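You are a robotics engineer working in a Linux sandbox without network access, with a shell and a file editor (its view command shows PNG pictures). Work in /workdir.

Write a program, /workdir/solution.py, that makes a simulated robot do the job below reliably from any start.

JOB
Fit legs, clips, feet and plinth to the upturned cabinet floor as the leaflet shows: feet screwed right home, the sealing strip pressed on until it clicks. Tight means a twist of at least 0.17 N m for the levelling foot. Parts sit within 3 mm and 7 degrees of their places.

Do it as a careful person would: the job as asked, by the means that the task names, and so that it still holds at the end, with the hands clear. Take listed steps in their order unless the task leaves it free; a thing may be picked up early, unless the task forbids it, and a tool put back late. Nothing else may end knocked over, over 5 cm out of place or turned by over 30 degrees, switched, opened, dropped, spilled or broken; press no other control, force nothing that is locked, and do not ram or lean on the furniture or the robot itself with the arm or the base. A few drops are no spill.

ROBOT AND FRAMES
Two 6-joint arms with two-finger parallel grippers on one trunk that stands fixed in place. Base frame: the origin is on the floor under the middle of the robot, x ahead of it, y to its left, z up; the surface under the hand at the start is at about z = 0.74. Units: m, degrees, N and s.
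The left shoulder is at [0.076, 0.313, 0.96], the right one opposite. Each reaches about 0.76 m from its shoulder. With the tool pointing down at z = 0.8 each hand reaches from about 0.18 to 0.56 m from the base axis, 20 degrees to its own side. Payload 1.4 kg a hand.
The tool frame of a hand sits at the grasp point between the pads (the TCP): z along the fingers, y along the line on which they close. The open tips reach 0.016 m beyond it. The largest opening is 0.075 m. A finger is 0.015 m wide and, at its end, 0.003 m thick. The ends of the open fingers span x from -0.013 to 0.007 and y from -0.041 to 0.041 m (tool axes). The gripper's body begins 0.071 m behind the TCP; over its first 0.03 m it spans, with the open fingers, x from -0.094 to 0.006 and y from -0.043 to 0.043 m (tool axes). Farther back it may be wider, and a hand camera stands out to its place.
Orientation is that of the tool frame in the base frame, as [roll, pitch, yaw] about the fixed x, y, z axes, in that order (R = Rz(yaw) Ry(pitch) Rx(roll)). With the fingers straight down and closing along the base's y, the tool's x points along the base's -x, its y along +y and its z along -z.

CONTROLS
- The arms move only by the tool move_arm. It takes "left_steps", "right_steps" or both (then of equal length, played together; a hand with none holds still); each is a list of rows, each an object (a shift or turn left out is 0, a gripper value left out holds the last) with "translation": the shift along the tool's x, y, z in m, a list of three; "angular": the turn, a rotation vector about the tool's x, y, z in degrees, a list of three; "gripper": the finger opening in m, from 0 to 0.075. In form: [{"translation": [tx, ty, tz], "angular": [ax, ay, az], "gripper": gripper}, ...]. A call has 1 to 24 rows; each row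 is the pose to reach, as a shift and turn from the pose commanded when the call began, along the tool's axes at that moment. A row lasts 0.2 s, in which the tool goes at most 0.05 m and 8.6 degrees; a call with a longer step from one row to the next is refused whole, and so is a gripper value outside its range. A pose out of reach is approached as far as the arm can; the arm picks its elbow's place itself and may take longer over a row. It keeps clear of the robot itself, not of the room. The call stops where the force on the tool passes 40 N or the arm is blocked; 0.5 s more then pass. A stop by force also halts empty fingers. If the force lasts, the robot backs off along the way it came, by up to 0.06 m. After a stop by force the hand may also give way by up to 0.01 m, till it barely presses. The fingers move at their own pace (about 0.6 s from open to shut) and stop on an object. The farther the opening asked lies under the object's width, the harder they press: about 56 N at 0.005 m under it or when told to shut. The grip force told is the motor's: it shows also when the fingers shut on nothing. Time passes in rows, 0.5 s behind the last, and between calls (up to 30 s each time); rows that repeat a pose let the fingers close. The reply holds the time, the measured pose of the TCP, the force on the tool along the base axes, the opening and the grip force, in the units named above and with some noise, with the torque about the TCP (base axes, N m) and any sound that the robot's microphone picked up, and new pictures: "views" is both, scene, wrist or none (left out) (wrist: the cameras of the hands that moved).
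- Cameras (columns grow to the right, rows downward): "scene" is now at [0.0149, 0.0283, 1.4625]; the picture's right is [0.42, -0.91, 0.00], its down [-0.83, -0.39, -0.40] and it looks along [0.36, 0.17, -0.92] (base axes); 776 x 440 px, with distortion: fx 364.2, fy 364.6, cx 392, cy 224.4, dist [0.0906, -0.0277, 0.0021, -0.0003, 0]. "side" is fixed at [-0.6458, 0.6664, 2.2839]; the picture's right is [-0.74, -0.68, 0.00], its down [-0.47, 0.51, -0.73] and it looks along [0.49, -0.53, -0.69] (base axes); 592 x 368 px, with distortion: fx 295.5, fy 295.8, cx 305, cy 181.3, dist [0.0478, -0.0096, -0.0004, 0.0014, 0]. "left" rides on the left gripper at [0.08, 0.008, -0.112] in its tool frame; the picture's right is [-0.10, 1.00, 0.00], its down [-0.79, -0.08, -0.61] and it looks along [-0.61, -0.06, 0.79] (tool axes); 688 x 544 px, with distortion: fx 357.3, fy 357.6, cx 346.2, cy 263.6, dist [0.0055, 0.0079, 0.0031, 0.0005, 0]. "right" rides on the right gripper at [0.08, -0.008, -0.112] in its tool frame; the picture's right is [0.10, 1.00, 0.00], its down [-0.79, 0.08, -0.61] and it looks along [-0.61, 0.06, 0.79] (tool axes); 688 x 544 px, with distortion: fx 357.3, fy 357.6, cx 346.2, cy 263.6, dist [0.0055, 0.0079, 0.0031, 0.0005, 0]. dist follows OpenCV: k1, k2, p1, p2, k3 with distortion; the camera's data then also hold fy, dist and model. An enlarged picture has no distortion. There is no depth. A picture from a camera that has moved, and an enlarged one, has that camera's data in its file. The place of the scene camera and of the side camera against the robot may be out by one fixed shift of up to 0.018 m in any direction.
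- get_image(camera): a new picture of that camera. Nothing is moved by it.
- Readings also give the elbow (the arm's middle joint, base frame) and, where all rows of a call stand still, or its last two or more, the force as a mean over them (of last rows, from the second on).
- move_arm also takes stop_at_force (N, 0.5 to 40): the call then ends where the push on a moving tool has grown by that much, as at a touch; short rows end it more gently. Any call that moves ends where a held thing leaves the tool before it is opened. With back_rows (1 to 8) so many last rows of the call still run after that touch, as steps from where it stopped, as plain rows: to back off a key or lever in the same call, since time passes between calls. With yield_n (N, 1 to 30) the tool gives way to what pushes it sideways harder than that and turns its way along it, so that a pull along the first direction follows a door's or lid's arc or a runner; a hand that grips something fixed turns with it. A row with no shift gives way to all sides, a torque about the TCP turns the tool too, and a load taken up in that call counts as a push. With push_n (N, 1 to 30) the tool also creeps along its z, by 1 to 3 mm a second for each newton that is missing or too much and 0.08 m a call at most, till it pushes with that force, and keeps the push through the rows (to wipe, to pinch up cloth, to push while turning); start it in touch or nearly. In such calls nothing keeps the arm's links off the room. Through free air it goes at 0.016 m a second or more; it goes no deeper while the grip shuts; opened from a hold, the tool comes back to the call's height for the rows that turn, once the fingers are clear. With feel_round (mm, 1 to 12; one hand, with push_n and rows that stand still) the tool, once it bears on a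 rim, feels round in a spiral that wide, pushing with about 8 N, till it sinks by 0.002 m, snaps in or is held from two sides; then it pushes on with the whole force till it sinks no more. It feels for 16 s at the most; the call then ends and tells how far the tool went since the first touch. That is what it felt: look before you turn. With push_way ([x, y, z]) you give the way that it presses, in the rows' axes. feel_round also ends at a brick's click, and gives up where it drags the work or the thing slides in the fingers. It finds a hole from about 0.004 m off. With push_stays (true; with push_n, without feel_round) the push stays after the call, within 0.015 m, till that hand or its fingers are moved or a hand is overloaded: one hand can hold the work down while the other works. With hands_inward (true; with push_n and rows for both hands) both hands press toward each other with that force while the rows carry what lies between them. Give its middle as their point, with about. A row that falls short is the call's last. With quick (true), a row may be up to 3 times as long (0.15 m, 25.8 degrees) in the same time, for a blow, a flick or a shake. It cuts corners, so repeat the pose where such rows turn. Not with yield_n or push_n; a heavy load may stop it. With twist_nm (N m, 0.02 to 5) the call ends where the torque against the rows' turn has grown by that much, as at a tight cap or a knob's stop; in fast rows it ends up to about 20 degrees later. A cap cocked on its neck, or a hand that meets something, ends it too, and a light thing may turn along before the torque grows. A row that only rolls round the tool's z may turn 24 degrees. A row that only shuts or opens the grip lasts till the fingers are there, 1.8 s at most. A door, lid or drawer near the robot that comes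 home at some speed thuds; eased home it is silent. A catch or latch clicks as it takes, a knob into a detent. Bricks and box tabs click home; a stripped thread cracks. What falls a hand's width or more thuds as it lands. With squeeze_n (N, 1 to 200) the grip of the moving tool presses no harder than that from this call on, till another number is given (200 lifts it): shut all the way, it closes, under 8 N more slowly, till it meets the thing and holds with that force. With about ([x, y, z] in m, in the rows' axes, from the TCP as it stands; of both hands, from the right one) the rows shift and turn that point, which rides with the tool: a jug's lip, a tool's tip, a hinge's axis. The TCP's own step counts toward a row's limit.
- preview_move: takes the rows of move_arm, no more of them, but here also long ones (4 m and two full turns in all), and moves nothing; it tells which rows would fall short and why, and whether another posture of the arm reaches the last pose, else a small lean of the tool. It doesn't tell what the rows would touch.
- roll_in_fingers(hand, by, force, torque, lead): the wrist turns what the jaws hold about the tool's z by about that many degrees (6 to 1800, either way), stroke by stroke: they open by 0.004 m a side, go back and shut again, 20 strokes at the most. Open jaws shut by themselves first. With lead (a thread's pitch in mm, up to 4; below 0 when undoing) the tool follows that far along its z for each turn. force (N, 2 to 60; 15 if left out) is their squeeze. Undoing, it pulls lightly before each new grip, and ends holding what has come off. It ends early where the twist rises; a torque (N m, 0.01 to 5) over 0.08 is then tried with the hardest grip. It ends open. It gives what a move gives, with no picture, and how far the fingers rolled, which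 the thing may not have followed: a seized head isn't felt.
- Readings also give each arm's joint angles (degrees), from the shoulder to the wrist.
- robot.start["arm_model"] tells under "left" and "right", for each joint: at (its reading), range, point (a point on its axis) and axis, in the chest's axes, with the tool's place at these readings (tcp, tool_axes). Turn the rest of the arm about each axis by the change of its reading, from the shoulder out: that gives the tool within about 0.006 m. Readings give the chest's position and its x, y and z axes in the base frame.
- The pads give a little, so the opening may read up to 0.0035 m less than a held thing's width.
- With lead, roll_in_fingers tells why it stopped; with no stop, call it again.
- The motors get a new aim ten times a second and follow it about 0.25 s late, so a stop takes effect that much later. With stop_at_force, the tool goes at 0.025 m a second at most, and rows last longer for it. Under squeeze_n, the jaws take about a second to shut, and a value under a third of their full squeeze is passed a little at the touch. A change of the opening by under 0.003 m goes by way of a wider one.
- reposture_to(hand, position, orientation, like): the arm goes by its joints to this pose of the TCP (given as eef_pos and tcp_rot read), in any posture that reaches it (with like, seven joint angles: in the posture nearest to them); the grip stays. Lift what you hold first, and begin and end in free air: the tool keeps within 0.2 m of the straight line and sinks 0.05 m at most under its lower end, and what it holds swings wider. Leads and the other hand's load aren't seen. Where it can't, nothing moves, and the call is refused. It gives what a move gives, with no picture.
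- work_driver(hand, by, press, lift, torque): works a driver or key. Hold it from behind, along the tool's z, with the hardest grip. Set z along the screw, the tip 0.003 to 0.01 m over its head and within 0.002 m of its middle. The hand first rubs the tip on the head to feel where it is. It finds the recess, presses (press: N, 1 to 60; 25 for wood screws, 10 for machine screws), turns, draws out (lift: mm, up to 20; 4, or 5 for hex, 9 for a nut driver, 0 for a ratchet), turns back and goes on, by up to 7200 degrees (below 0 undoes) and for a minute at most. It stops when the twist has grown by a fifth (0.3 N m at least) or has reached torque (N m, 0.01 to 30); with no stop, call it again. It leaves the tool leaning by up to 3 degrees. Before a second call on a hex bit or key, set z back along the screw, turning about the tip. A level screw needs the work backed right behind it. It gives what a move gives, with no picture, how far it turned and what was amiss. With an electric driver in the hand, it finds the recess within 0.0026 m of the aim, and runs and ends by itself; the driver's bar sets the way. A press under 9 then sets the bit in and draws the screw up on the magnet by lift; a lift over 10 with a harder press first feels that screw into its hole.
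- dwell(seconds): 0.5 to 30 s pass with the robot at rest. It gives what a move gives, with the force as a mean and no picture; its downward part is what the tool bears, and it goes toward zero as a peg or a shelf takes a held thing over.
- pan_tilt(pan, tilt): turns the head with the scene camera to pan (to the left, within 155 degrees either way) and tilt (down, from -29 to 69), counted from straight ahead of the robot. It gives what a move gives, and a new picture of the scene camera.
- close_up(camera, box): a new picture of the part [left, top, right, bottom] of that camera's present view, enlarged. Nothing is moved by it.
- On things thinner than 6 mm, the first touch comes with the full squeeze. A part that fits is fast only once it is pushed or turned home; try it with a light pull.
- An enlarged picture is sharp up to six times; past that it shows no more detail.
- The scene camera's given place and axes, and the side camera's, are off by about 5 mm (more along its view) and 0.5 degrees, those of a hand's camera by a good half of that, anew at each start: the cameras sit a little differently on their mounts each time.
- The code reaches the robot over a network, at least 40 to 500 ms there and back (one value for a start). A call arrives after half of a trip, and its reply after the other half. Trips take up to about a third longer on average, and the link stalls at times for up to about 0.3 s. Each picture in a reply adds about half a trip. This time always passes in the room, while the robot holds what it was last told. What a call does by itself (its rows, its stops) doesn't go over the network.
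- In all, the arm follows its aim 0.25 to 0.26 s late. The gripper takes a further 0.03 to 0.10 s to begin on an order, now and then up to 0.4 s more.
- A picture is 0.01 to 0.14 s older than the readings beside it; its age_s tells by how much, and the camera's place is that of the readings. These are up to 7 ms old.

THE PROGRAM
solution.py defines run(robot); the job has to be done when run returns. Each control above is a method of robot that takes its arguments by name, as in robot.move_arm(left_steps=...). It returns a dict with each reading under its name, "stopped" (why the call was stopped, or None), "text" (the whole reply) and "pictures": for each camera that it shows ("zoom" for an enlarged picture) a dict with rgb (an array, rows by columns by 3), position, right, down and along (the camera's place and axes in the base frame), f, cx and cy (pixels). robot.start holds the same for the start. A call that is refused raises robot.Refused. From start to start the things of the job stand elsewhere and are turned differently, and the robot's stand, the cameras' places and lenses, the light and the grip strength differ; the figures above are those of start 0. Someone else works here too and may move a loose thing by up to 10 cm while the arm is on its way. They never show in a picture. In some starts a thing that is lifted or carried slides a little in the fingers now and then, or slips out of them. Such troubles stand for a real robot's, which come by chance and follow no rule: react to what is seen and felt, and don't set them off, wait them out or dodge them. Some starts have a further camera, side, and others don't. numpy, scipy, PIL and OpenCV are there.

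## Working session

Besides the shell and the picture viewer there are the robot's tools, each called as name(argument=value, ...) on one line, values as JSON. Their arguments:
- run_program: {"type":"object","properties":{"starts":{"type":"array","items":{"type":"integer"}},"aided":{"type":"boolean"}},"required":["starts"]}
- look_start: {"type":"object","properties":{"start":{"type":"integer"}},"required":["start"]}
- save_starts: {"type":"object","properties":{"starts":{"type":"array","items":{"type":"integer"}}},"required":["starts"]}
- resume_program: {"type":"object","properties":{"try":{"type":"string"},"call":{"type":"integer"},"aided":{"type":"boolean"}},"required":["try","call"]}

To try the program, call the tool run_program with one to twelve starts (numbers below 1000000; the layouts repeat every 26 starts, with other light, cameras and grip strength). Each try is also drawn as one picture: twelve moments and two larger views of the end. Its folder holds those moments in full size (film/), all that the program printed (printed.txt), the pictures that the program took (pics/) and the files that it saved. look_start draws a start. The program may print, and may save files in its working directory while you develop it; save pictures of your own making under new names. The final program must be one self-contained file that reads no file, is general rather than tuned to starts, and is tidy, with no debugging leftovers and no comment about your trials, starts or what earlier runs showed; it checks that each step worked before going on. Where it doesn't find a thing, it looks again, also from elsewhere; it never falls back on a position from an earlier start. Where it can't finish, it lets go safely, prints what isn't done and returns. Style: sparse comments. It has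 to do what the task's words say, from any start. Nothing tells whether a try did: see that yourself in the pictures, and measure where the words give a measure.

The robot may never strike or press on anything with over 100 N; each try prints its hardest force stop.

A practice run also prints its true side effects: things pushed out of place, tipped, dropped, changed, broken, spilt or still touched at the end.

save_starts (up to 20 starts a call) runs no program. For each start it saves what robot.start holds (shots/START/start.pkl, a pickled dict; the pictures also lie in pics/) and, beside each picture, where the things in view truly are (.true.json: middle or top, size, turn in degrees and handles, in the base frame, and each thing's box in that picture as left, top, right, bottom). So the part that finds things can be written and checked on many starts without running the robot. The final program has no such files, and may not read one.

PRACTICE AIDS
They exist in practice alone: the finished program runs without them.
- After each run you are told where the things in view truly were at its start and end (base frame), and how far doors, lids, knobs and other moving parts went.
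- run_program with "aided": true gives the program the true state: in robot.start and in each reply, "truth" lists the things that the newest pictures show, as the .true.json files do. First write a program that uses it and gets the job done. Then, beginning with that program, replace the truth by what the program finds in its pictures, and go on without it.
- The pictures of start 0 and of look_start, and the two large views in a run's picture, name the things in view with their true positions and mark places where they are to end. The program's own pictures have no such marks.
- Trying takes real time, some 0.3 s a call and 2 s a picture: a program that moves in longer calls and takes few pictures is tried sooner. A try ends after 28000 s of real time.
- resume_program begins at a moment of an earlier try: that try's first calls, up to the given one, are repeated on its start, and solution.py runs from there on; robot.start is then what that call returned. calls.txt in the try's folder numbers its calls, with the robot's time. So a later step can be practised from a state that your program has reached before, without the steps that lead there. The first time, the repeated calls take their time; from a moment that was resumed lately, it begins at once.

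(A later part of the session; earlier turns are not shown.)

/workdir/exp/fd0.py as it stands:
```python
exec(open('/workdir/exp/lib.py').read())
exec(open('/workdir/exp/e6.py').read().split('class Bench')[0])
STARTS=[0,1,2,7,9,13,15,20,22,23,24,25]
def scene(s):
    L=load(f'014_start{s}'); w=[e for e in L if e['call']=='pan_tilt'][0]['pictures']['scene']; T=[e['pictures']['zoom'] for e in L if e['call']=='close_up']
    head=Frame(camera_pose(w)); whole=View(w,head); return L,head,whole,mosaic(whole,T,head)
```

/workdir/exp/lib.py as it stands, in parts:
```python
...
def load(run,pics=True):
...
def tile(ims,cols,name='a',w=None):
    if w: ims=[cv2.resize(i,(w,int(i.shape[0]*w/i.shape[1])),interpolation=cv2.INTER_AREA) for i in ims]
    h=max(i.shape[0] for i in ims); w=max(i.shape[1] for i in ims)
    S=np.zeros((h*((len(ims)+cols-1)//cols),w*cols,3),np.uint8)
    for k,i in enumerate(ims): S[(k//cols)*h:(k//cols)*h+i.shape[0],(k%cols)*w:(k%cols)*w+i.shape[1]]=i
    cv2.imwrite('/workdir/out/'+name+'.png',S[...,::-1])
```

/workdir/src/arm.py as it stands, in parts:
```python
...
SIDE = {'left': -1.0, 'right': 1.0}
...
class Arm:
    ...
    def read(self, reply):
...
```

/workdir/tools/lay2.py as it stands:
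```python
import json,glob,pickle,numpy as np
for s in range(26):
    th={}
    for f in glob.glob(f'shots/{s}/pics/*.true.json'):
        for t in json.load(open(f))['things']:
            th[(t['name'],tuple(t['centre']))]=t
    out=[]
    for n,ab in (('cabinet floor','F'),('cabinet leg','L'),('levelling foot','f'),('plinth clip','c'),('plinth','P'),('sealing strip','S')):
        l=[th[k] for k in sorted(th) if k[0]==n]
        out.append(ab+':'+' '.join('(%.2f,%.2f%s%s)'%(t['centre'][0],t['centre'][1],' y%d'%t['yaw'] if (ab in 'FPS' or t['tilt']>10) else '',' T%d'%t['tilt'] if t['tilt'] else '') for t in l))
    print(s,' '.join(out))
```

```bash
cd /workdir && cat exp/e8.py; ls runs shots; ls runs/014_start0 runs/014_start0/pics | head -60
```

```text
def turned(T, centre, deg, dz=0):
    return pose(rz(deg), centre + dz * UP) @ pose(None, -centre) @ T
def snd(arm): return [l for l in arm.reply['text'].split('\n') if not l.startswith(('t:', 'left', 'right', 'chest', 'head'))]
def foot_grasp(turn, tilt): return pose(rz(turn) @ ry(180 - tilt), [0, 0, 0.024]) @ at(z=-3)
def stroke_range(b, arm, p):
    ter = b.terrain(p); best = (0,); c = p.pose[:3, 3]
    for tilt in range(-60, 61, 10):
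        P = np.array([pose(None, c) @ foot_grasp(t, tilt) for t in range(0, 360, 10)])
        cost = pose_costs(arm, P, np.full(36, 0.055), ter, 0.02); ok = np.isfinite(cost) & (arm.roughly(P)[1] > 6)
        for i in range(36):
            n = 0
            while n < 36 and ok[(i - n) % 36]: n += 1
            if n * (1 - abs(tilt) / 200) > best[0]: best = (n * (1 - abs(tilt) / 200), n, i * 10, tilt)
    return best
def tighten(b, arm, p, seat):
    _, n, a0, tilt = stroke_range(b, arm, p); span = (n - 1) * 10; print('stroke', span, a0, tilt)
    c = seat[:3, 3] + 0.009 * UP; P = lambda a, dz=0: pose(None, c + dz * UP) @ foot_grasp(a, tilt)
    b.travel(arm, P(a0, 0.04), 0.066, views='wrist'); b.look(arm, [], 'scr'); arm.line(P(a0), 0.007); total = 0; press = -0.0012
    for k in range(30):
        arm.grip(0.0); print(' grip w %.1f' % (arm.width * 1e3), arm.force, arm.moment, tw(P(a0), arm.pose))
        arm.follow([P(a0, press)])
        st = arm.follow([P(a0 - a, press - a / 360 * 0.003) for a in np.linspace(0, span, span // 7 + 1)[1:]], twist_nm=0.2)
        a = heading((arm.pose @ inv(P(a0)))[:3, 0]); a = (20 - a) % 360 - 20; total += a
        print(' stroke', k, 'a %.0f total %.0f' % (a, total), 'F', arm.force, 'M', arm.moment, 'z %.1f' % ((arm.pose[2, 3] - P(0)[2, 3]) * 1e3), st, snd(arm))
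        c = c - a / 360 * 0.003 * UP
        if st:
            for j in range(3):
                arm.send([arm.sent] * 3); print('   hold M', arm.moment, arm.force)
            if total > 700: break
        arm.grip(0.066)
        if arm.adrift: arm.anchor()
        arm.follow([P(a0 - x) for x in np.linspace(a, 0, span // 8 + 2)[1:]], rest=0)
        if k % 3 == 0: b.truth(FOOT)
    T = arm.pose; arm.trim[:] = 0
    for j in range(1, 12):
        arm.follow([turned(T, c, -2 * j)]); print('   more', 2 * j, arm.moment, arm.force, tw(T, arm.pose)[:3])
        if arm.moment[2] > 0.33: break
    arm.grip(0.066); arm.anchor(); arm.line(shifted(arm.pose, 0.05 * UP), views='wrist'); b.floor.doubt((.01, .01, 2), (3, 3, .01)); b.look(arm, [], 'tight'); b.truth(FOOT); p.put(seat, b.floor)
def leg(b, x, y):
    arm, p, goal = fetch(b, LEG, [b.floor.pose @ at(x, y, LEG_SEAT) @ pose(rz(90 * k)) for k in range(4)])
    b.hover(arm, goal, 0.020, np.zeros(3)); b.lower(arm, goal, (12, 1, -3)); b.release(arm); print('  final', tw(goal, p.pose)); p.put(goal, b.floor)
def clip(b, x, y):
    arm, p, goal = fetch(b, CLIP, [b.floor.pose @ at(x, y, LEG_SEAT + CLIP_SEAT)])
    b.hover(arm, goal, 0.077, np.zeros(3)); b.lower(arm, goal, (66, 28, 16, 1, -3)); b.release(arm); print('  final', tw(goal, p.pose)); p.put(goal, b.floor)
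def foot(b, x, y):
    arm, p, goal = fetch(b, FOOT, [b.floor.pose @ at(x, y, LEG_SEAT + FOOT_SEAT + 9) @ pose(rz(15 * k)) for k in range(24)])
    b.hover(arm, goal, 0.009, np.zeros(3)); b.lower(arm, goal, (3, 0, -2)); b.release(arm); print('  final', tw(goal, p.pose)); b.truth(FOOT)
    p.put(goal); tighten(b, arm, p, shifted(goal, -0.009 * UP))
def plinth(b):
    arm, p, goal = fetch(b, PLINTH, [b.floor.pose @ PLINTH_SEAT])
    b.hover(arm, goal @ at(0, -12, 0), 0.034, np.array([0, 0, 0.02])); b.save('plinth')
    goal = b.floor.pose @ PLINTH_SEAT; T = goal @ at(0, 0, 34) @ inv(p.local); arm.line(T, 0.004); b.settle(arm, T, apply(p.local, [0, 0, 0.02])); b.look(arm, [p], 'in'); b.show(arm, goal, 'in')
    T = goal @ at(0, 0, 32) @ inv(p.local); arm.line(T, 0.004); b.settle(arm, T, apply(p.local, [0, 0, 0.02]))
    b.lower(arm, goal, (29, 26, 23, 20, 16, 10, 4, 0, -2, -4, -6)); b.release(arm); print('  final', tw(goal, p.pose)); b.truth(PLINTH); p.put(goal, b.floor)
def strip(b):
    arm, p, goal = fetch(b, STRIP, [b.floor.pose @ PLINTH_SEAT @ STRIP_SEAT @ pose(rz(k)) for k in (0, 180)])
    b.hover(arm, goal, 0.015, np.zeros(3)); b.save('strip')
    for z in range(12, -12, -2):
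        st = arm.line(shifted(goal, z * MM * UP) @ inv(p.local), 0.003); b.show(arm, goal, z)
        if st or arm.force[2] > 36: break
    b.release(arm); print('  final', tw(goal, p.pose)); b.truth(STRIP)
def orient(p, R, spread):
    T = pose(rz(p.t['yaw']) @ R); T[:3, 3] = np.array(p.t['centre']) - T[:3, :3] @ p.shape.middle; p.put(T); p.expect(spread)
def W(e): return 0.030 / math.cos(math.radians(e))
def scoop(b, p):
    arm = b.arms['left']; ter = b.terrain(p); best = (np.inf,)
    for top, x, e, flip in itertools.product((1, -1), (-60, -30, 0, 30, 60), (30, 35, 40, 45, 50, 55), (0, 180)):
        def tool():
            edge = apply(p.pose, np.array([x, 0, 50 + 50 * top]) * MM); way = unit(-top * p.pose[:3, 2] * [1, 1, 0]); r = math.radians(e)
            z = way * math.cos(r) - UP * math.sin(r); y = way * math.sin(r) + UP * math.cos(r)
            low = np.array([*edge[:2], TABLE_Z + 0.0045]) + way * (0.0075 / math.tan(r))
            return pose(np.stack([np.cross(y, z), y, z], 1) @ rz(flip), low - 0.0147 * z + W(e) / 2 * y), way
        T, way = tool(); room = arm.roughly(T)[1]; free = ter.room(apply(T, hand_points(W(e), W(e)))[PROBE[:, 2] < 0], NEED[PROBE[:, 2] < 0])
        if room > 3 and free > 0: best = min(best, (e / 5 + abs(x) / 20 + 12 / room, top, x, e, flip))
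    print('scoop', best); _, top, x, e, flip = best
    T, way = tool(); b.travel(arm, shifted(T, 0.05 * UP - 0.03 * way), W(e), views='wrist'); b.look(arm, [p], 'pre')
    T, way = tool(); P = shifted(T, 0.004 * UP - 0.022 * way); arm.line(P); b.settle(arm, P, np.zeros(3))
    for dz in (2, 0, -2, -4, -6):
        arm.line(shifted(T, dz * MM * UP - 0.022 * way)); print(' touch', dz, arm.force, tw(T, arm.pose))
        if arm.force[2] > 4: break
    T = shifted(T, (dz + 2) * MM * UP); arm.line(T, 0.005, views='wrist'); print(' in', arm.force, tw(T, arm.pose)); b.look(arm, [p], 'in')
    arm.grip(0.0, views='wrist'); print(' shut', arm.width, arm.grip_force, arm.force); b.look(arm, [], 'shut'); b.truth(PLINTH)
    for dz in (15, 30, 45, 60, 90):
        arm.line(shifted(T, dz * MM * UP + min(dz, 50) * 0.25 * MM * way), 0.006); print(' lift', dz, arm.width, arm.grip_force, arm.force, arm.moment, snd(arm))
    G = pose(rz(0) @ ry(180 if top > 0 else 0), np.array([x, -8, 50 + 48 * top]) * MM); G = min((G @ pose(rz(k)) for k in (0, 180)), key=lambda G: gap(p.pose @ G, T)[1])
    p.parent, p.local = arm.tool, inv(G); p.spread = spreads((1.5, 4, 1.5), (3, 1, 4), p.local); arm.load = p; b.look(arm, [p], 'held'); print(' grasp', tw(G, inv(p.local))); print(b.robot.get_image(camera='scene')['truth'])
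    return arm
def plan_handover(b, p, arm, held, goals):
    other = b.arms['left' if arm.hand == 'right' else 'right']; G = b.grasps[p.shape]; ter = b.terrain(p)
    cost = np.min([pose_costs(other, goal @ G.poses, G.widths, ter) for goal in goals], 0) + G.costs
    sol = Solids(arm.bodies); T0 = arm.pose @ inv(held)
    R = Rotation.random(600, random_state=1).as_matrix(); H = np.tile(np.eye(4), (3, 600, 1, 1)); H[..., :3, :3] = R
    H[..., :3, 3] = np.array([[0.36, -0.05, 1.0], [0.36, 0.08, 1.0], [0.43, 0.0, 1.02]])[:, None] - R @ p.shape.middle; H = H.reshape(-1, 4, 4)
    g, room = arm.roughly(H @ held); H, room = H[room > 8], room[room > 8]
    free = ter.room(carried(H @ held, hand_points(OPEN, OPEN)), 0.02) > 0; free &= ter.room(carried(H, surface(p.shape)), 0.02) > 0; H, room = H[free], room[free]
    best = (np.inf,)
    for i in np.argsort(cost)[:400]:
        if not np.isfinite(cost[i]): break
        d = min(sol.distance(apply(T0 @ G.poses[i] @ at(z=-k), hand_points(G.widths[i], G.widths[i] + 0.02)), 0.06).min() for k in (0, 30))
        if d < 0.004: continue
        r2 = np.minimum(other.roughly(H @ G.poses[i])[1], other.roughly(H @ G.poses[i] @ at(z=-50))[1])
        ok = (r2 > 8) & (ter.room(carried(H @ G.poses[i], hand_points(OPEN, OPEN)), 0.02) > 0)
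        c = np.where(ok, cost[i] + 0.06 / d + 20 / room + 20 / np.maximum(r2, 1), np.inf); best = min(best, (c.min(), i, c.argmin(), d))
    print('handover', best); return other, best[1], H[best[2]]
def handover(b, p, arm, goals):
    other, i, H = plan_handover(b, p, arm, inv(p.local), goals); G = b.grasps[p.shape]
    b.travel(arm, H @ inv(p.local), views='wrist'); print(' at H', tw(H, p.pose), arm.width); b.look(arm, [p], 'H')
    b.travel(other, p.pose @ G.poses[i] @ at(z=-55), OPEN, views='both'); cv2.imwrite('scene1.png', other.reply['pictures']['scene']['rgb'][..., ::-1])
    q = Frame(p.pose, None, p.shape); q.spread = spreads(1.5, 4); b.parts.remove(p); b.parts.append(q); b.look(other, [q], 'take')
    T = q.pose @ G.poses[i]; st = other.line(T, 0.008, views='both'); print(' reach', st, tw(T, other.pose), other.force, snd(other)); cv2.imwrite('scene2.png', other.reply['pictures']['scene']['rgb'][..., ::-1])
    other.grip(0.0); print(' shut', other.width, other.force); arm.grip(OPEN); print(' open', arm.force, other.force); arm.load = None
    st = arm.line(arm.pose @ at(z=-60)); print(' back', st, snd(arm))
    q.parent, q.local = other.tool, inv(G.poses[i]); q.spread = spreads((1.5, 4, 1.5), (2.5, 1, 2.5), q.local); other.load = q; b.look(other, [q], 'got')
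def run(robot):
    robot = Logged(robot); f = [t for t in robot.start['truth'] if t['name'] == 'cabinet floor'][0]['centre']
    case = min({12: (.50, .16), 11: (.55, .21), 6: (.45, .24), 25: (.51, .26), 18: (.50, .23), 7: (.35, .15)}.items(), key=lambda kv: np.hypot(kv[1][0] - f[0], kv[1][1] - f[1]))[0]
    b = start(robot); part = lambda sh: [p for p in b.parts if p.shape is sh]
    if case == 12:
        for fn in (leg, clip, foot):
            for x, y in SOCKETS[:2]: fn(b, x, y)
        b.save('feet'); plinth(b); strip(b)
    if case == 11:
        leg(b, *SOCKETS[3]); foot(b, *SOCKETS[3])
    if case in (6, 25):
        p = part(PLINTH)[0]; orient(p, rx(-90), spreads((1, 1, 1), 3)); arm = scoop(b, p)
        if case == 25: handover(b, p, arm, [b.floor.pose @ PLINTH_SEAT])
    if case in (18, 7):
        p = [p for p in b.parts if p.t['tilt'] > 170][0]; orient(p, rx(180), spreads(2, 3)); c, h, i, k = b.choose(p, [p.pose]); arm = b.arms[h]
        if h == 'right': b.park(b.arms['left'])
        if case == 7: G = b.grasps[FOOT]; i = (pose_costs(arm, p.pose @ G.poses, G.widths, b.terrain(p)) + G.costs + 5 * (G.widths > 0.04)).argmin()
        b.pick(arm, p, i)
        handover(b, p, arm, [b.floor.pose @ PLINTH_SEAT @ STRIP_SEAT @ pose(rz(k)) for k in (0, 180)] if case == 18 else [b.floor.pose @ at(105, -80, 110) @ pose(rz(k)) for k in range(0, 360, 60)])
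_run = run
def run(robot):
    import io, contextlib
    with open('out.txt', 'w') as f, contextlib.redirect_stdout(f):
        try: _run(robot)
        except Exception: traceback.print_exc(file=f)
runs:
003_start0
004_start0
004_start15
004_start5
005_start5
005_start7
006_start0
006_start15
006_start7
007_start0
007_start24
007_start7
008_start24
008_start7
009_start7
010_start22
010_start6
011_start6
011_start7
012_start11
012_start12
012_start18
012_start25
012_start6
012_start7
013_start21
013_start25
013_start6
013_start7
014_start0
014_start1
014_start13
014_start15
014_start2
014_start20
014_start22
014_start23
014_start24
014_start25
014_start7
014_start9

shots:
0
1
10
11
12
13
14
15
16
17
18
19
2
20
21
22
23
24
25
3
4
5
6
7
8
9
runs/014_start0:
calls.txt
d001_cal.jpg
d002_cal.jpg
d003_cal.jpg
d004_cal.jpg
d005_cal.jpg
d006_cal.jpg
film
film.png
log.pkl
out.txt
pics
printed.txt
solution.py

runs/014_start0/pics:
000_left.json
000_left.png
000_right.json
000_right.png
000_scene.json
000_scene.png
000_side.json
000_side.png
006_scene.json
006_scene.png
007_zoom.json
007_zoom.png
008_zoom.json
008_zoom.png
009_zoom.json
009_zoom.png
010_zoom.json
010_zoom.png
011_right.json
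011_right.png
012_right.json
012_right.png
013_right.json
013_right.png
016_left.json
016_left.png
017_left.json
017_left.png
019_left.json
019_left.png
```

```bash
cd /workdir && cat > exp/v1.py <<'E'
exec(open('/workdir/exp/fd0.py').read())
ims=[]
for s in [0,2,7,15]:
    L,head,whole,v=scene(s); ims.append((255*(v.rgb/255.)**0.8).astype(np.uint8)); print(v.size,v.f)
tile(ims,2,w=1000)
E
python3 exp/v1.py; python3 tools/lay2.py | head -30
```

```text
[1311  839] [800.7 800.7]
[1321  839] [820.7 820.7]
[1460  821] [825.1 825.1]
[1452  643] [835.25 835.25]
0 F:(0.35,0.27 y-88) L:(0.28,0.04 T4) (0.41,0.44 y108 T101) (0.47,0.01) (0.53,0.56) f:(0.20,0.00) (0.32,0.72) (0.35,-0.20) (0.36,0.60) c:(0.20,0.08 y91 T26) (0.21,0.58) P:(0.32,0.66 y-179) S:(0.31,-0.14 y1)
1 F:(0.49,0.16 y-90) L:(0.41,-0.01 y110 T100) (0.57,0.46 y-47 T94) (0.59,-0.07) (0.73,0.41 y-7 T94) f:(0.29,0.23) (0.29,-0.10 y-94 T70) (0.29,0.47 y68 T70) (0.50,-0.33) c:(0.39,0.35) (0.41,-0.14) P:(0.46,0.63 y75 T4) S:(0.50,-0.26 y0)
2 F:(0.40,0.26 y-90) L:(0.33,0.07) (0.33,0.61) (0.43,0.44 y-89 T100) (0.44,-0.02 y-95 T94) f:(0.26,0.62) (0.28,-0.08) (0.46,0.60) (0.46,-0.19 y-81 T24) c:(0.21,0.08 y-26 T17) (0.22,0.56) P:(0.41,0.79 y163 T90) S:(0.38,-0.14 y0)
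3 F:(0.41,0.18 y-93) L:(0.36,-0.15) (0.44,0.39) (0.56,0.02 y-20 T94) (0.56,0.34 y-149 T88) f:(0.38,0.53) (0.47,-0.15) (0.53,0.50) (0.58,-0.18) c:(0.24,0.42) (0.34,-0.04) P:(0.36,0.66 y-154 T6) S:(0.38,-0.28 y157)
4 F:(0.42,0.15 y-90) L:(0.34,-0.12) (0.39,0.31 y144 T81) (0.49,-0.11) (0.49,0.45 y-159 T94) f:(0.33,-0.18) (0.33,0.39) (0.46,-0.18) (0.58,0.43) c:(0.21,0.45 y-57 T25) (0.26,-0.07) P:(0.35,0.64 y-89 T4) S:(0.32,-0.27 y-12)
5 F:(0.44,0.20 y-91) L:(0.45,-0.01) (0.47,0.37 y-84 T94) (0.54,-0.01) (0.62,0.50) f:(0.24,0.53 y-137 T70) (0.48,-0.11) (0.54,0.48) (0.58,-0.11) c:(0.35,-0.03) (0.36,0.48) P:(0.41,0.74 y-10 T90) S:(0.43,-0.22 y174)
6 F:(0.45,0.24 y-89) L:(0.40,0.45) (0.44,-0.01) (0.50,-0.03 T4) (0.60,0.48) f:(0.38,0.02) (0.40,0.54) (0.41,-0.07) (0.52,0.58) c:(0.29,-0.09) (0.30,0.52) P:(0.47,0.75 y173 T90) S:(0.41,-0.21 y-175)
7 F:(0.35,0.15 y-88) L:(0.28,0.35) (0.31,-0.06) (0.43,0.43 y12 T94) (0.45,-0.13) f:(0.32,0.46) (0.39,-0.31 y75 T24) (0.52,-0.12) (0.56,0.42 y133 T180) c:(0.21,0.36) (0.28,-0.20) P:(0.33,0.55 y180) S:(0.34,-0.26 y2)
8 F:(0.46,0.15 y-93) L:(0.51,-0.07) (0.57,0.44 y-171 T94) (0.60,0.49) (0.68,-0.11) f:(0.42,0.49) (0.44,0.38) (0.51,-0.16) (0.64,-0.25) c:(0.34,0.38) (0.39,-0.15) P:(0.48,0.56 y-177) S:(0.41,-0.27 y23)
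9 F:(0.41,0.21 y88) L:(0.39,0.41) (0.41,0.05 y-168 T80) (0.48,0.53) (0.49,-0.06 y56 T94) f:(0.39,0.68) (0.39,0.51) (0.42,-0.25) (0.63,-0.12) c:(0.31,0.43) (0.36,-0.04) P:(0.42,0.60 y180) S:(0.44,-0.19 y2)
10 F:(0.46,0.15 y-92) L:(0.47,-0.01 y78 T103) (0.48,0.37 T4) (0.59,-0.05) (0.62,0.48) f:(0.25,0.30) (0.38,-0.17) (0.56,-0.17) (0.58,0.38) c:(0.28,-0.07) (0.34,0.48) P:(0.50,0.58 y77) S:(0.46,-0.28 y-18 T12)
11 F:(0.55,0.21 y-90) L:(0.46,-0.04) (0.46,0.40) (0.58,-0.07) (0.64,0.45) f:(0.32,0.02 y-41 T23) (0.40,0.53) (0.58,-0.24) c:(0.34,0.44 y-2 T21) (0.39,-0.12) P:(0.51,0.61 y-177) S:(0.52,-0.19 y7)
12 F:(0.47,0.10 y-90) L:(0.37,-0.11) (0.44,-0.16 T5) (0.45,0.34) (0.59,0.30) f:(0.35,-0.23) (0.39,0.56) (0.46,-0.34) (0.46,0.45) c:(0.22,-0.22 y146 T21) (0.32,0.42) P:(0.42,0.50 y180) S:(0.41,-0.29 y4)
13 F:(0.45,0.17 y-92) L:(0.47,-0.07 y78 T76) (0.49,0.45 y92 T100) (0.61,-0.08) (0.64,0.42) f:(0.31,-0.25) (0.36,-0.03) (0.41,0.50) (0.49,0.49) c:(0.34,-0.12) (0.36,0.43) P:(0.52,0.60 y175) S:(0.51,-0.25 y19)
14 F:(0.50,0.12 y-92) L:(0.41,0.39) (0.45,-0.15) (0.58,0.41) (0.64,-0.08) f:(0.48,-0.36) (0.49,0.42) (0.68,-0.15) c:(0.31,0.29 y-156 T18) (0.33,-0.20) P:(0.47,0.51 y-179) S:(0.47,-0.28 y0)
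15 F:(0.44,0.10 y-174) L:(0.40,-0.14) (0.46,0.25 y76 T71) (0.58,0.31) (0.67,-0.13 y89 T94) f:(0.48,0.32) (0.51,-0.20) (0.61,0.47 y100 T70) (0.62,-0.19 y136 T70) c:(0.31,0.39) (0.37,-0.20) P:(0.41,0.61 y5 T90) S:(0.41,-0.39 y-5 T180)
16 F:(0.43,0.21 y-91) L:(0.40,0.43) (0.46,0.06 y-29 T83) (0.58,-0.04) (0.58,0.52) f:(0.23,-0.17) (0.23,0.57) (0.30,-0.10) (0.57,0.58 y-95 T70) c:(0.28,0.01) (0.30,0.48) P:(0.38,0.71 y20) S:(0.44,-0.23 y157 T11)
17 F:(0.40,0.25 y-89) L:(0.37,-0.01 T5) (0.44,0.41 y-15 T80) (0.46,0.05) (0.49,0.53) f:(0.37,0.75) (0.42,0.55) (0.57,-0.02) (0.58,-0.10) c:(0.21,0.03 y-84 T23) (0.30,0.57) P:(0.38,0.65 y180) S:(0.37,-0.16 y154)
18 F:(0.50,0.23 y-92) L:(0.44,0.47) (0.46,-0.13 y62 T94) (0.52,-0.06 y-96 T94) (0.59,0.49) f:(0.49,0.56) (0.50,-0.16) (0.62,0.56) (0.67,-0.06) c:(0.31,0.44 y102 T20) (0.40,-0.04) P:(0.38,0.70 y-85 T4) S:(0.53,-0.27 y-172 T180)
19 F:(0.51,0.17 y-88) L:(0.43,0.49) (0.56,0.00 y3 T81) (0.63,-0.03) (0.67,0.45) f:(0.28,0.33) (0.35,-0.14) (0.54,-0.13) (0.56,0.51) c:(0.36,0.51) (0.40,-0.06) P:(0.50,0.64 y0) S:(0.48,-0.21 y-175)
20 F:(0.40,0.21 y-90) L:(0.33,0.02) (0.45,0.42 y3 T21) (0.48,0.42) (0.52,-0.01) f:(0.20,0.29) (0.24,-0.01) (0.33,-0.08) (0.51,0.50) c:(0.25,0.49) (0.26,-0.10) P:(0.38,0.57 y2) S:(0.37,-0.23 y36 T7)
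21 F:(0.50,0.16 y-87) L:(0.56,-0.06 y140 T71) (0.56,0.46) (0.68,-0.10) (0.68,0.41) f:(0.41,0.49) (0.41,0.61) (0.47,-0.33) (0.52,-0.17) c:(0.38,0.39) (0.44,-0.09) P:(0.45,0.56 y-175) S:(0.52,-0.26 y-180)
22 F:(0.47,0.19 y171) L:(0.46,0.53) (0.49,-0.07) (0.59,-0.07) (0.62,0.43) f:(0.29,-0.01 y49 T22) (0.49,0.66) (0.52,0.42) (0.68,-0.10) c:(0.31,0.40) (0.38,-0.11) P:(0.46,0.59 y179) S:(0.40,-0.25 y-149)
23 F:(0.36,0.16 y-89) L:(0.30,0.42 T5) (0.34,0.01 y1 T82) (0.44,-0.07) (0.56,0.50 y55 T94) f:(0.27,-0.04) (0.30,-0.15) (0.38,0.63 y90 T24) (0.39,0.47) c:(0.20,0.42) (0.20,-0.05) P:(0.34,0.58 y171) S:(0.35,-0.26 y-14)
24 F:(0.34,0.26 y-90) L:(0.25,0.47 y-64 T94) (0.28,0.00) (0.39,0.07) (0.40,0.42 y87 T78) f:(0.29,-0.21) (0.33,0.74) (0.48,0.02) (0.52,0.59) c:(0.18,0.02) (0.20,0.58) P:(0.33,0.65 y180) S:(0.26,-0.12 y-176)
25 F:(0.51,0.26 y-92) L:(0.39,0.01) (0.40,0.43 y-77 T100) (0.58,0.04) (0.66,0.41 y-163 T92) f:(0.36,0.61) (0.52,-0.21) (0.62,-0.10) (0.63,0.55) c:(0.27,0.04) (0.34,0.49) P:(0.49,0.77 y1 T90) S:(0.41,-0.11 y176)
```

View /workdir/out/a.png

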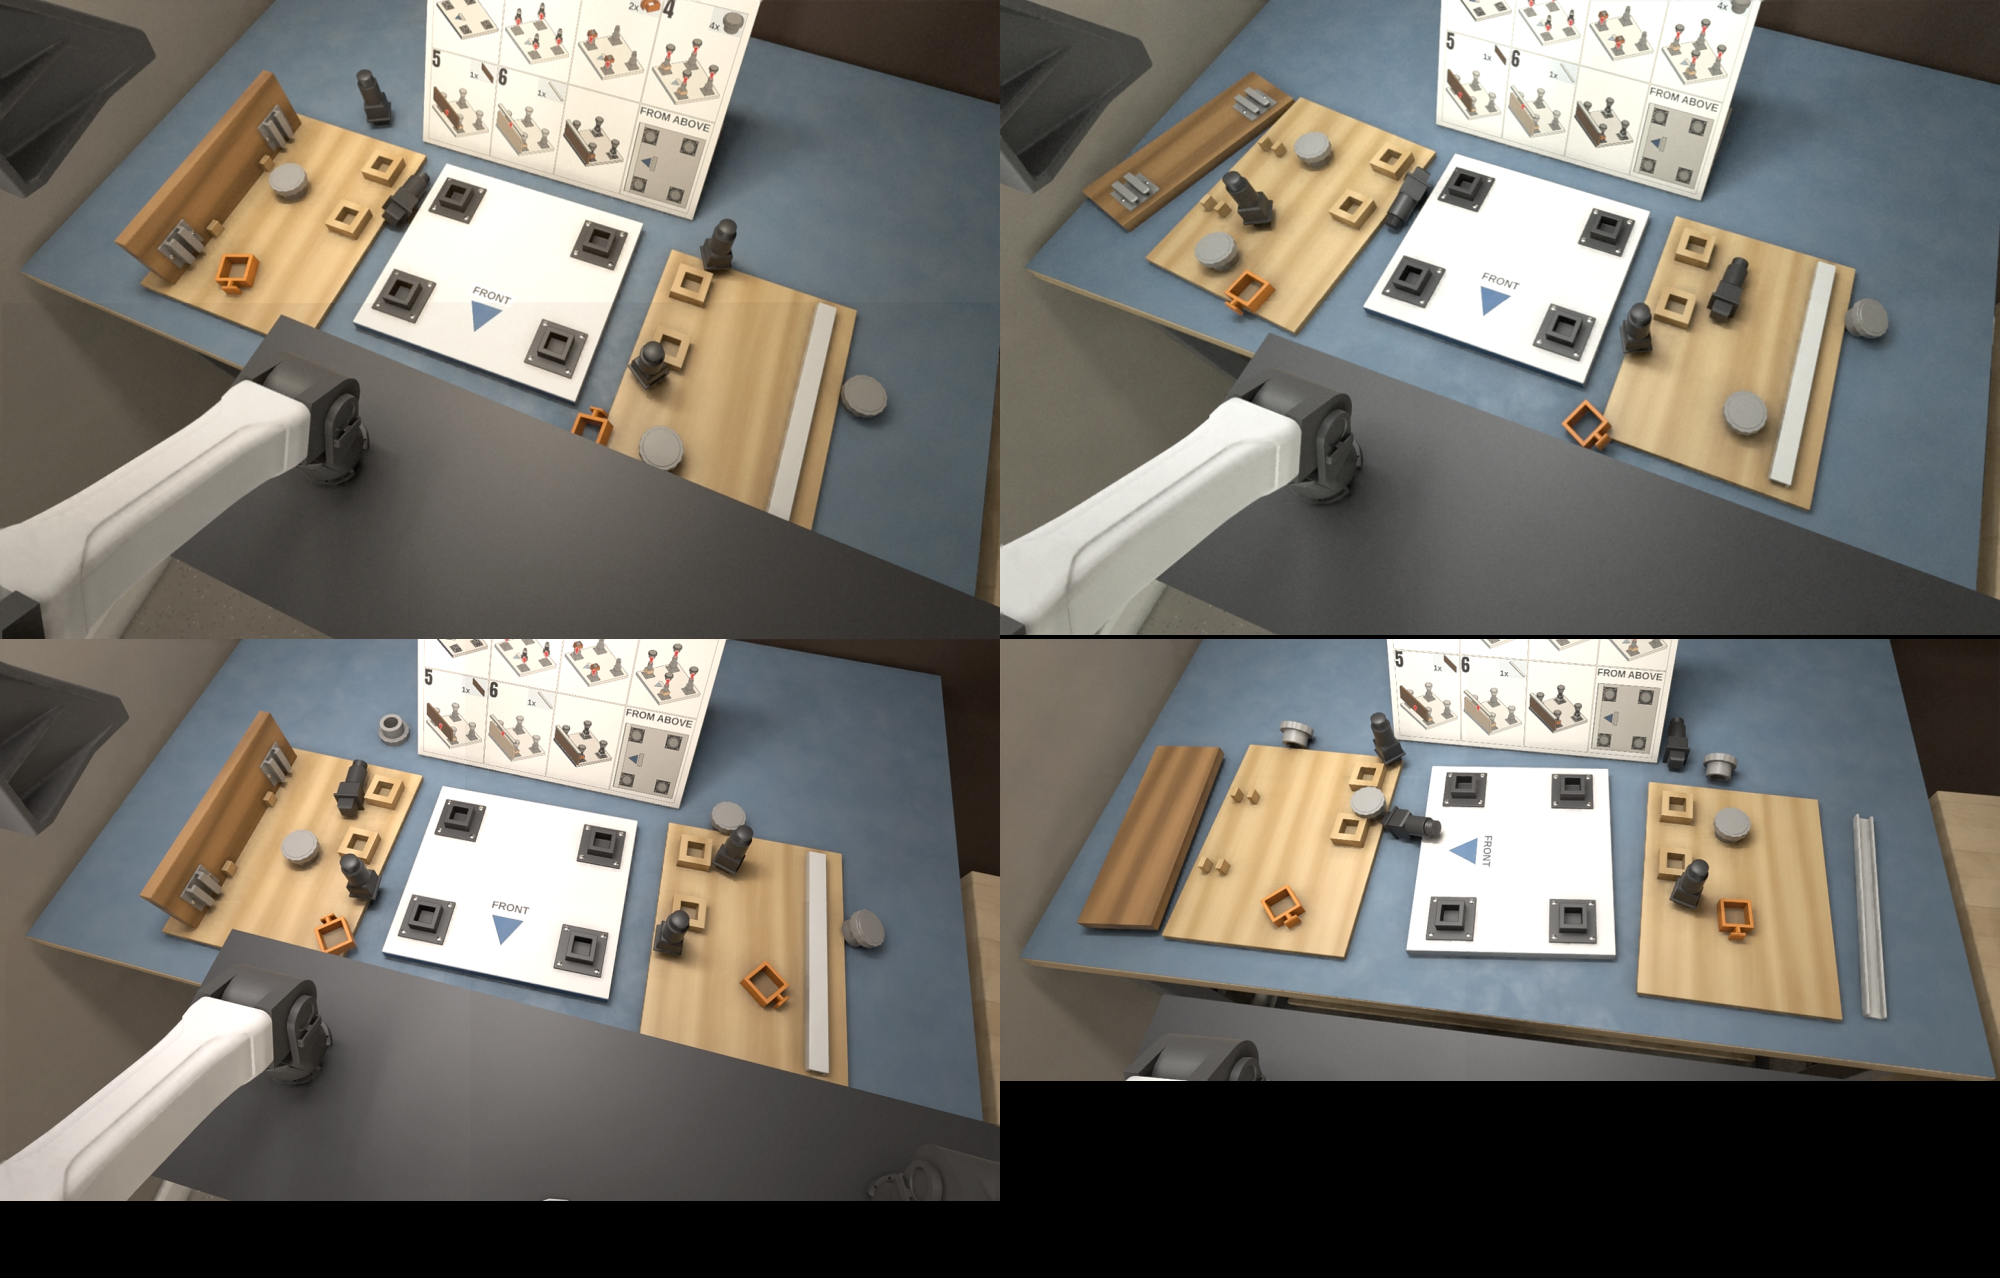

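```bash
cd /workdir && python3 - <<'E'
import json,glob
for s in (0,15):
    for t in json.load(open(f'shots/{s}/pics/000_scene.true.json'))['things']:
        if t['name'] not in ('cabinet leg','plinth clip','levelling foot'): print({k:v for k,v in t.items() if k!='box'})
E
cat > exp/v2.py <<'E'
exec(open('/workdir/exp/lib.py').read())
ims=[]
for s in [1,7,20]:
    L=load(f'014_start{s}')
    ims+=[e['pictures'][h]['rgb'] for e in L[1:] for h in SIDE if h in e['pictures']][:6]
tile(ims,6,w=330)
E
python3 exp/v2.py
```

```text
{'name': 'cabinet floor', 'centre': [0.352, 0.265, 0.759], 'size': [0.3, 0.27, 0.038], 'yaw': -88.0, 'tilt': 0, 'foot_top_z': [0.74, 0.778]}
{'name': 'plinth', 'centre': [0.32, 0.663, 0.802], 'size': [0.3, 0.028, 0.1], 'yaw': -179.0, 'tilt': 0, 'foot_top_z': [0.752, 0.852]}
{'name': 'sealing strip', 'centre': [0.308, -0.14, 0.759], 'size': [0.3, 0.023, 0.014], 'yaw': 1.0, 'tilt': 0, 'foot_top_z': [0.752, 0.766]}
{'name': 'parts board', 'centre': [0.307, -0.055, 0.755], 'size': [0.25, 0.33, 0.031], 'yaw': -89.0, 'tilt': 0, 'foot_top_z': [0.74, 0.771]}
{'name': 'parts board', 'centre': [0.321, 0.581, 0.756], 'size': [0.25, 0.33, 0.032], 'yaw': -89.0, 'tilt': 0, 'foot_top_z': [0.74, 0.772]}
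{'name': 'cabinet floor', 'centre': [0.439, 0.095, 0.759], 'size': [0.3, 0.27, 0.038], 'yaw': -174.0, 'tilt': 0, 'foot_top_z': [0.74, 0.778]}
{'name': 'plinth', 'centre': [0.412, 0.615, 0.754], 'size': [0.3, 0.028, 0.1], 'yaw': 5.0, 'tilt': 90, 'foot_top_z': [0.74, 0.768]}
{'name': 'sealing strip', 'centre': [0.414, -0.389, 0.747], 'size': [0.3, 0.023, 0.014], 'yaw': -5.0, 'tilt': 180, 'foot_top_z': [0.74, 0.754]}
{'name': 'parts board', 'centre': [0.422, -0.211, 0.755], 'size': [0.25, 0.33, 0.031], 'yaw': -91.0, 'tilt': 0, 'foot_top_z': [0.74, 0.771]}
{'name': 'parts board', 'centre': [0.425, 0.42, 0.756], 'size': [0.25, 0.33, 0.032], 'yaw': -90.0, 'tilt': 0, 'foot_top_z': [0.74, 0.772]}
```

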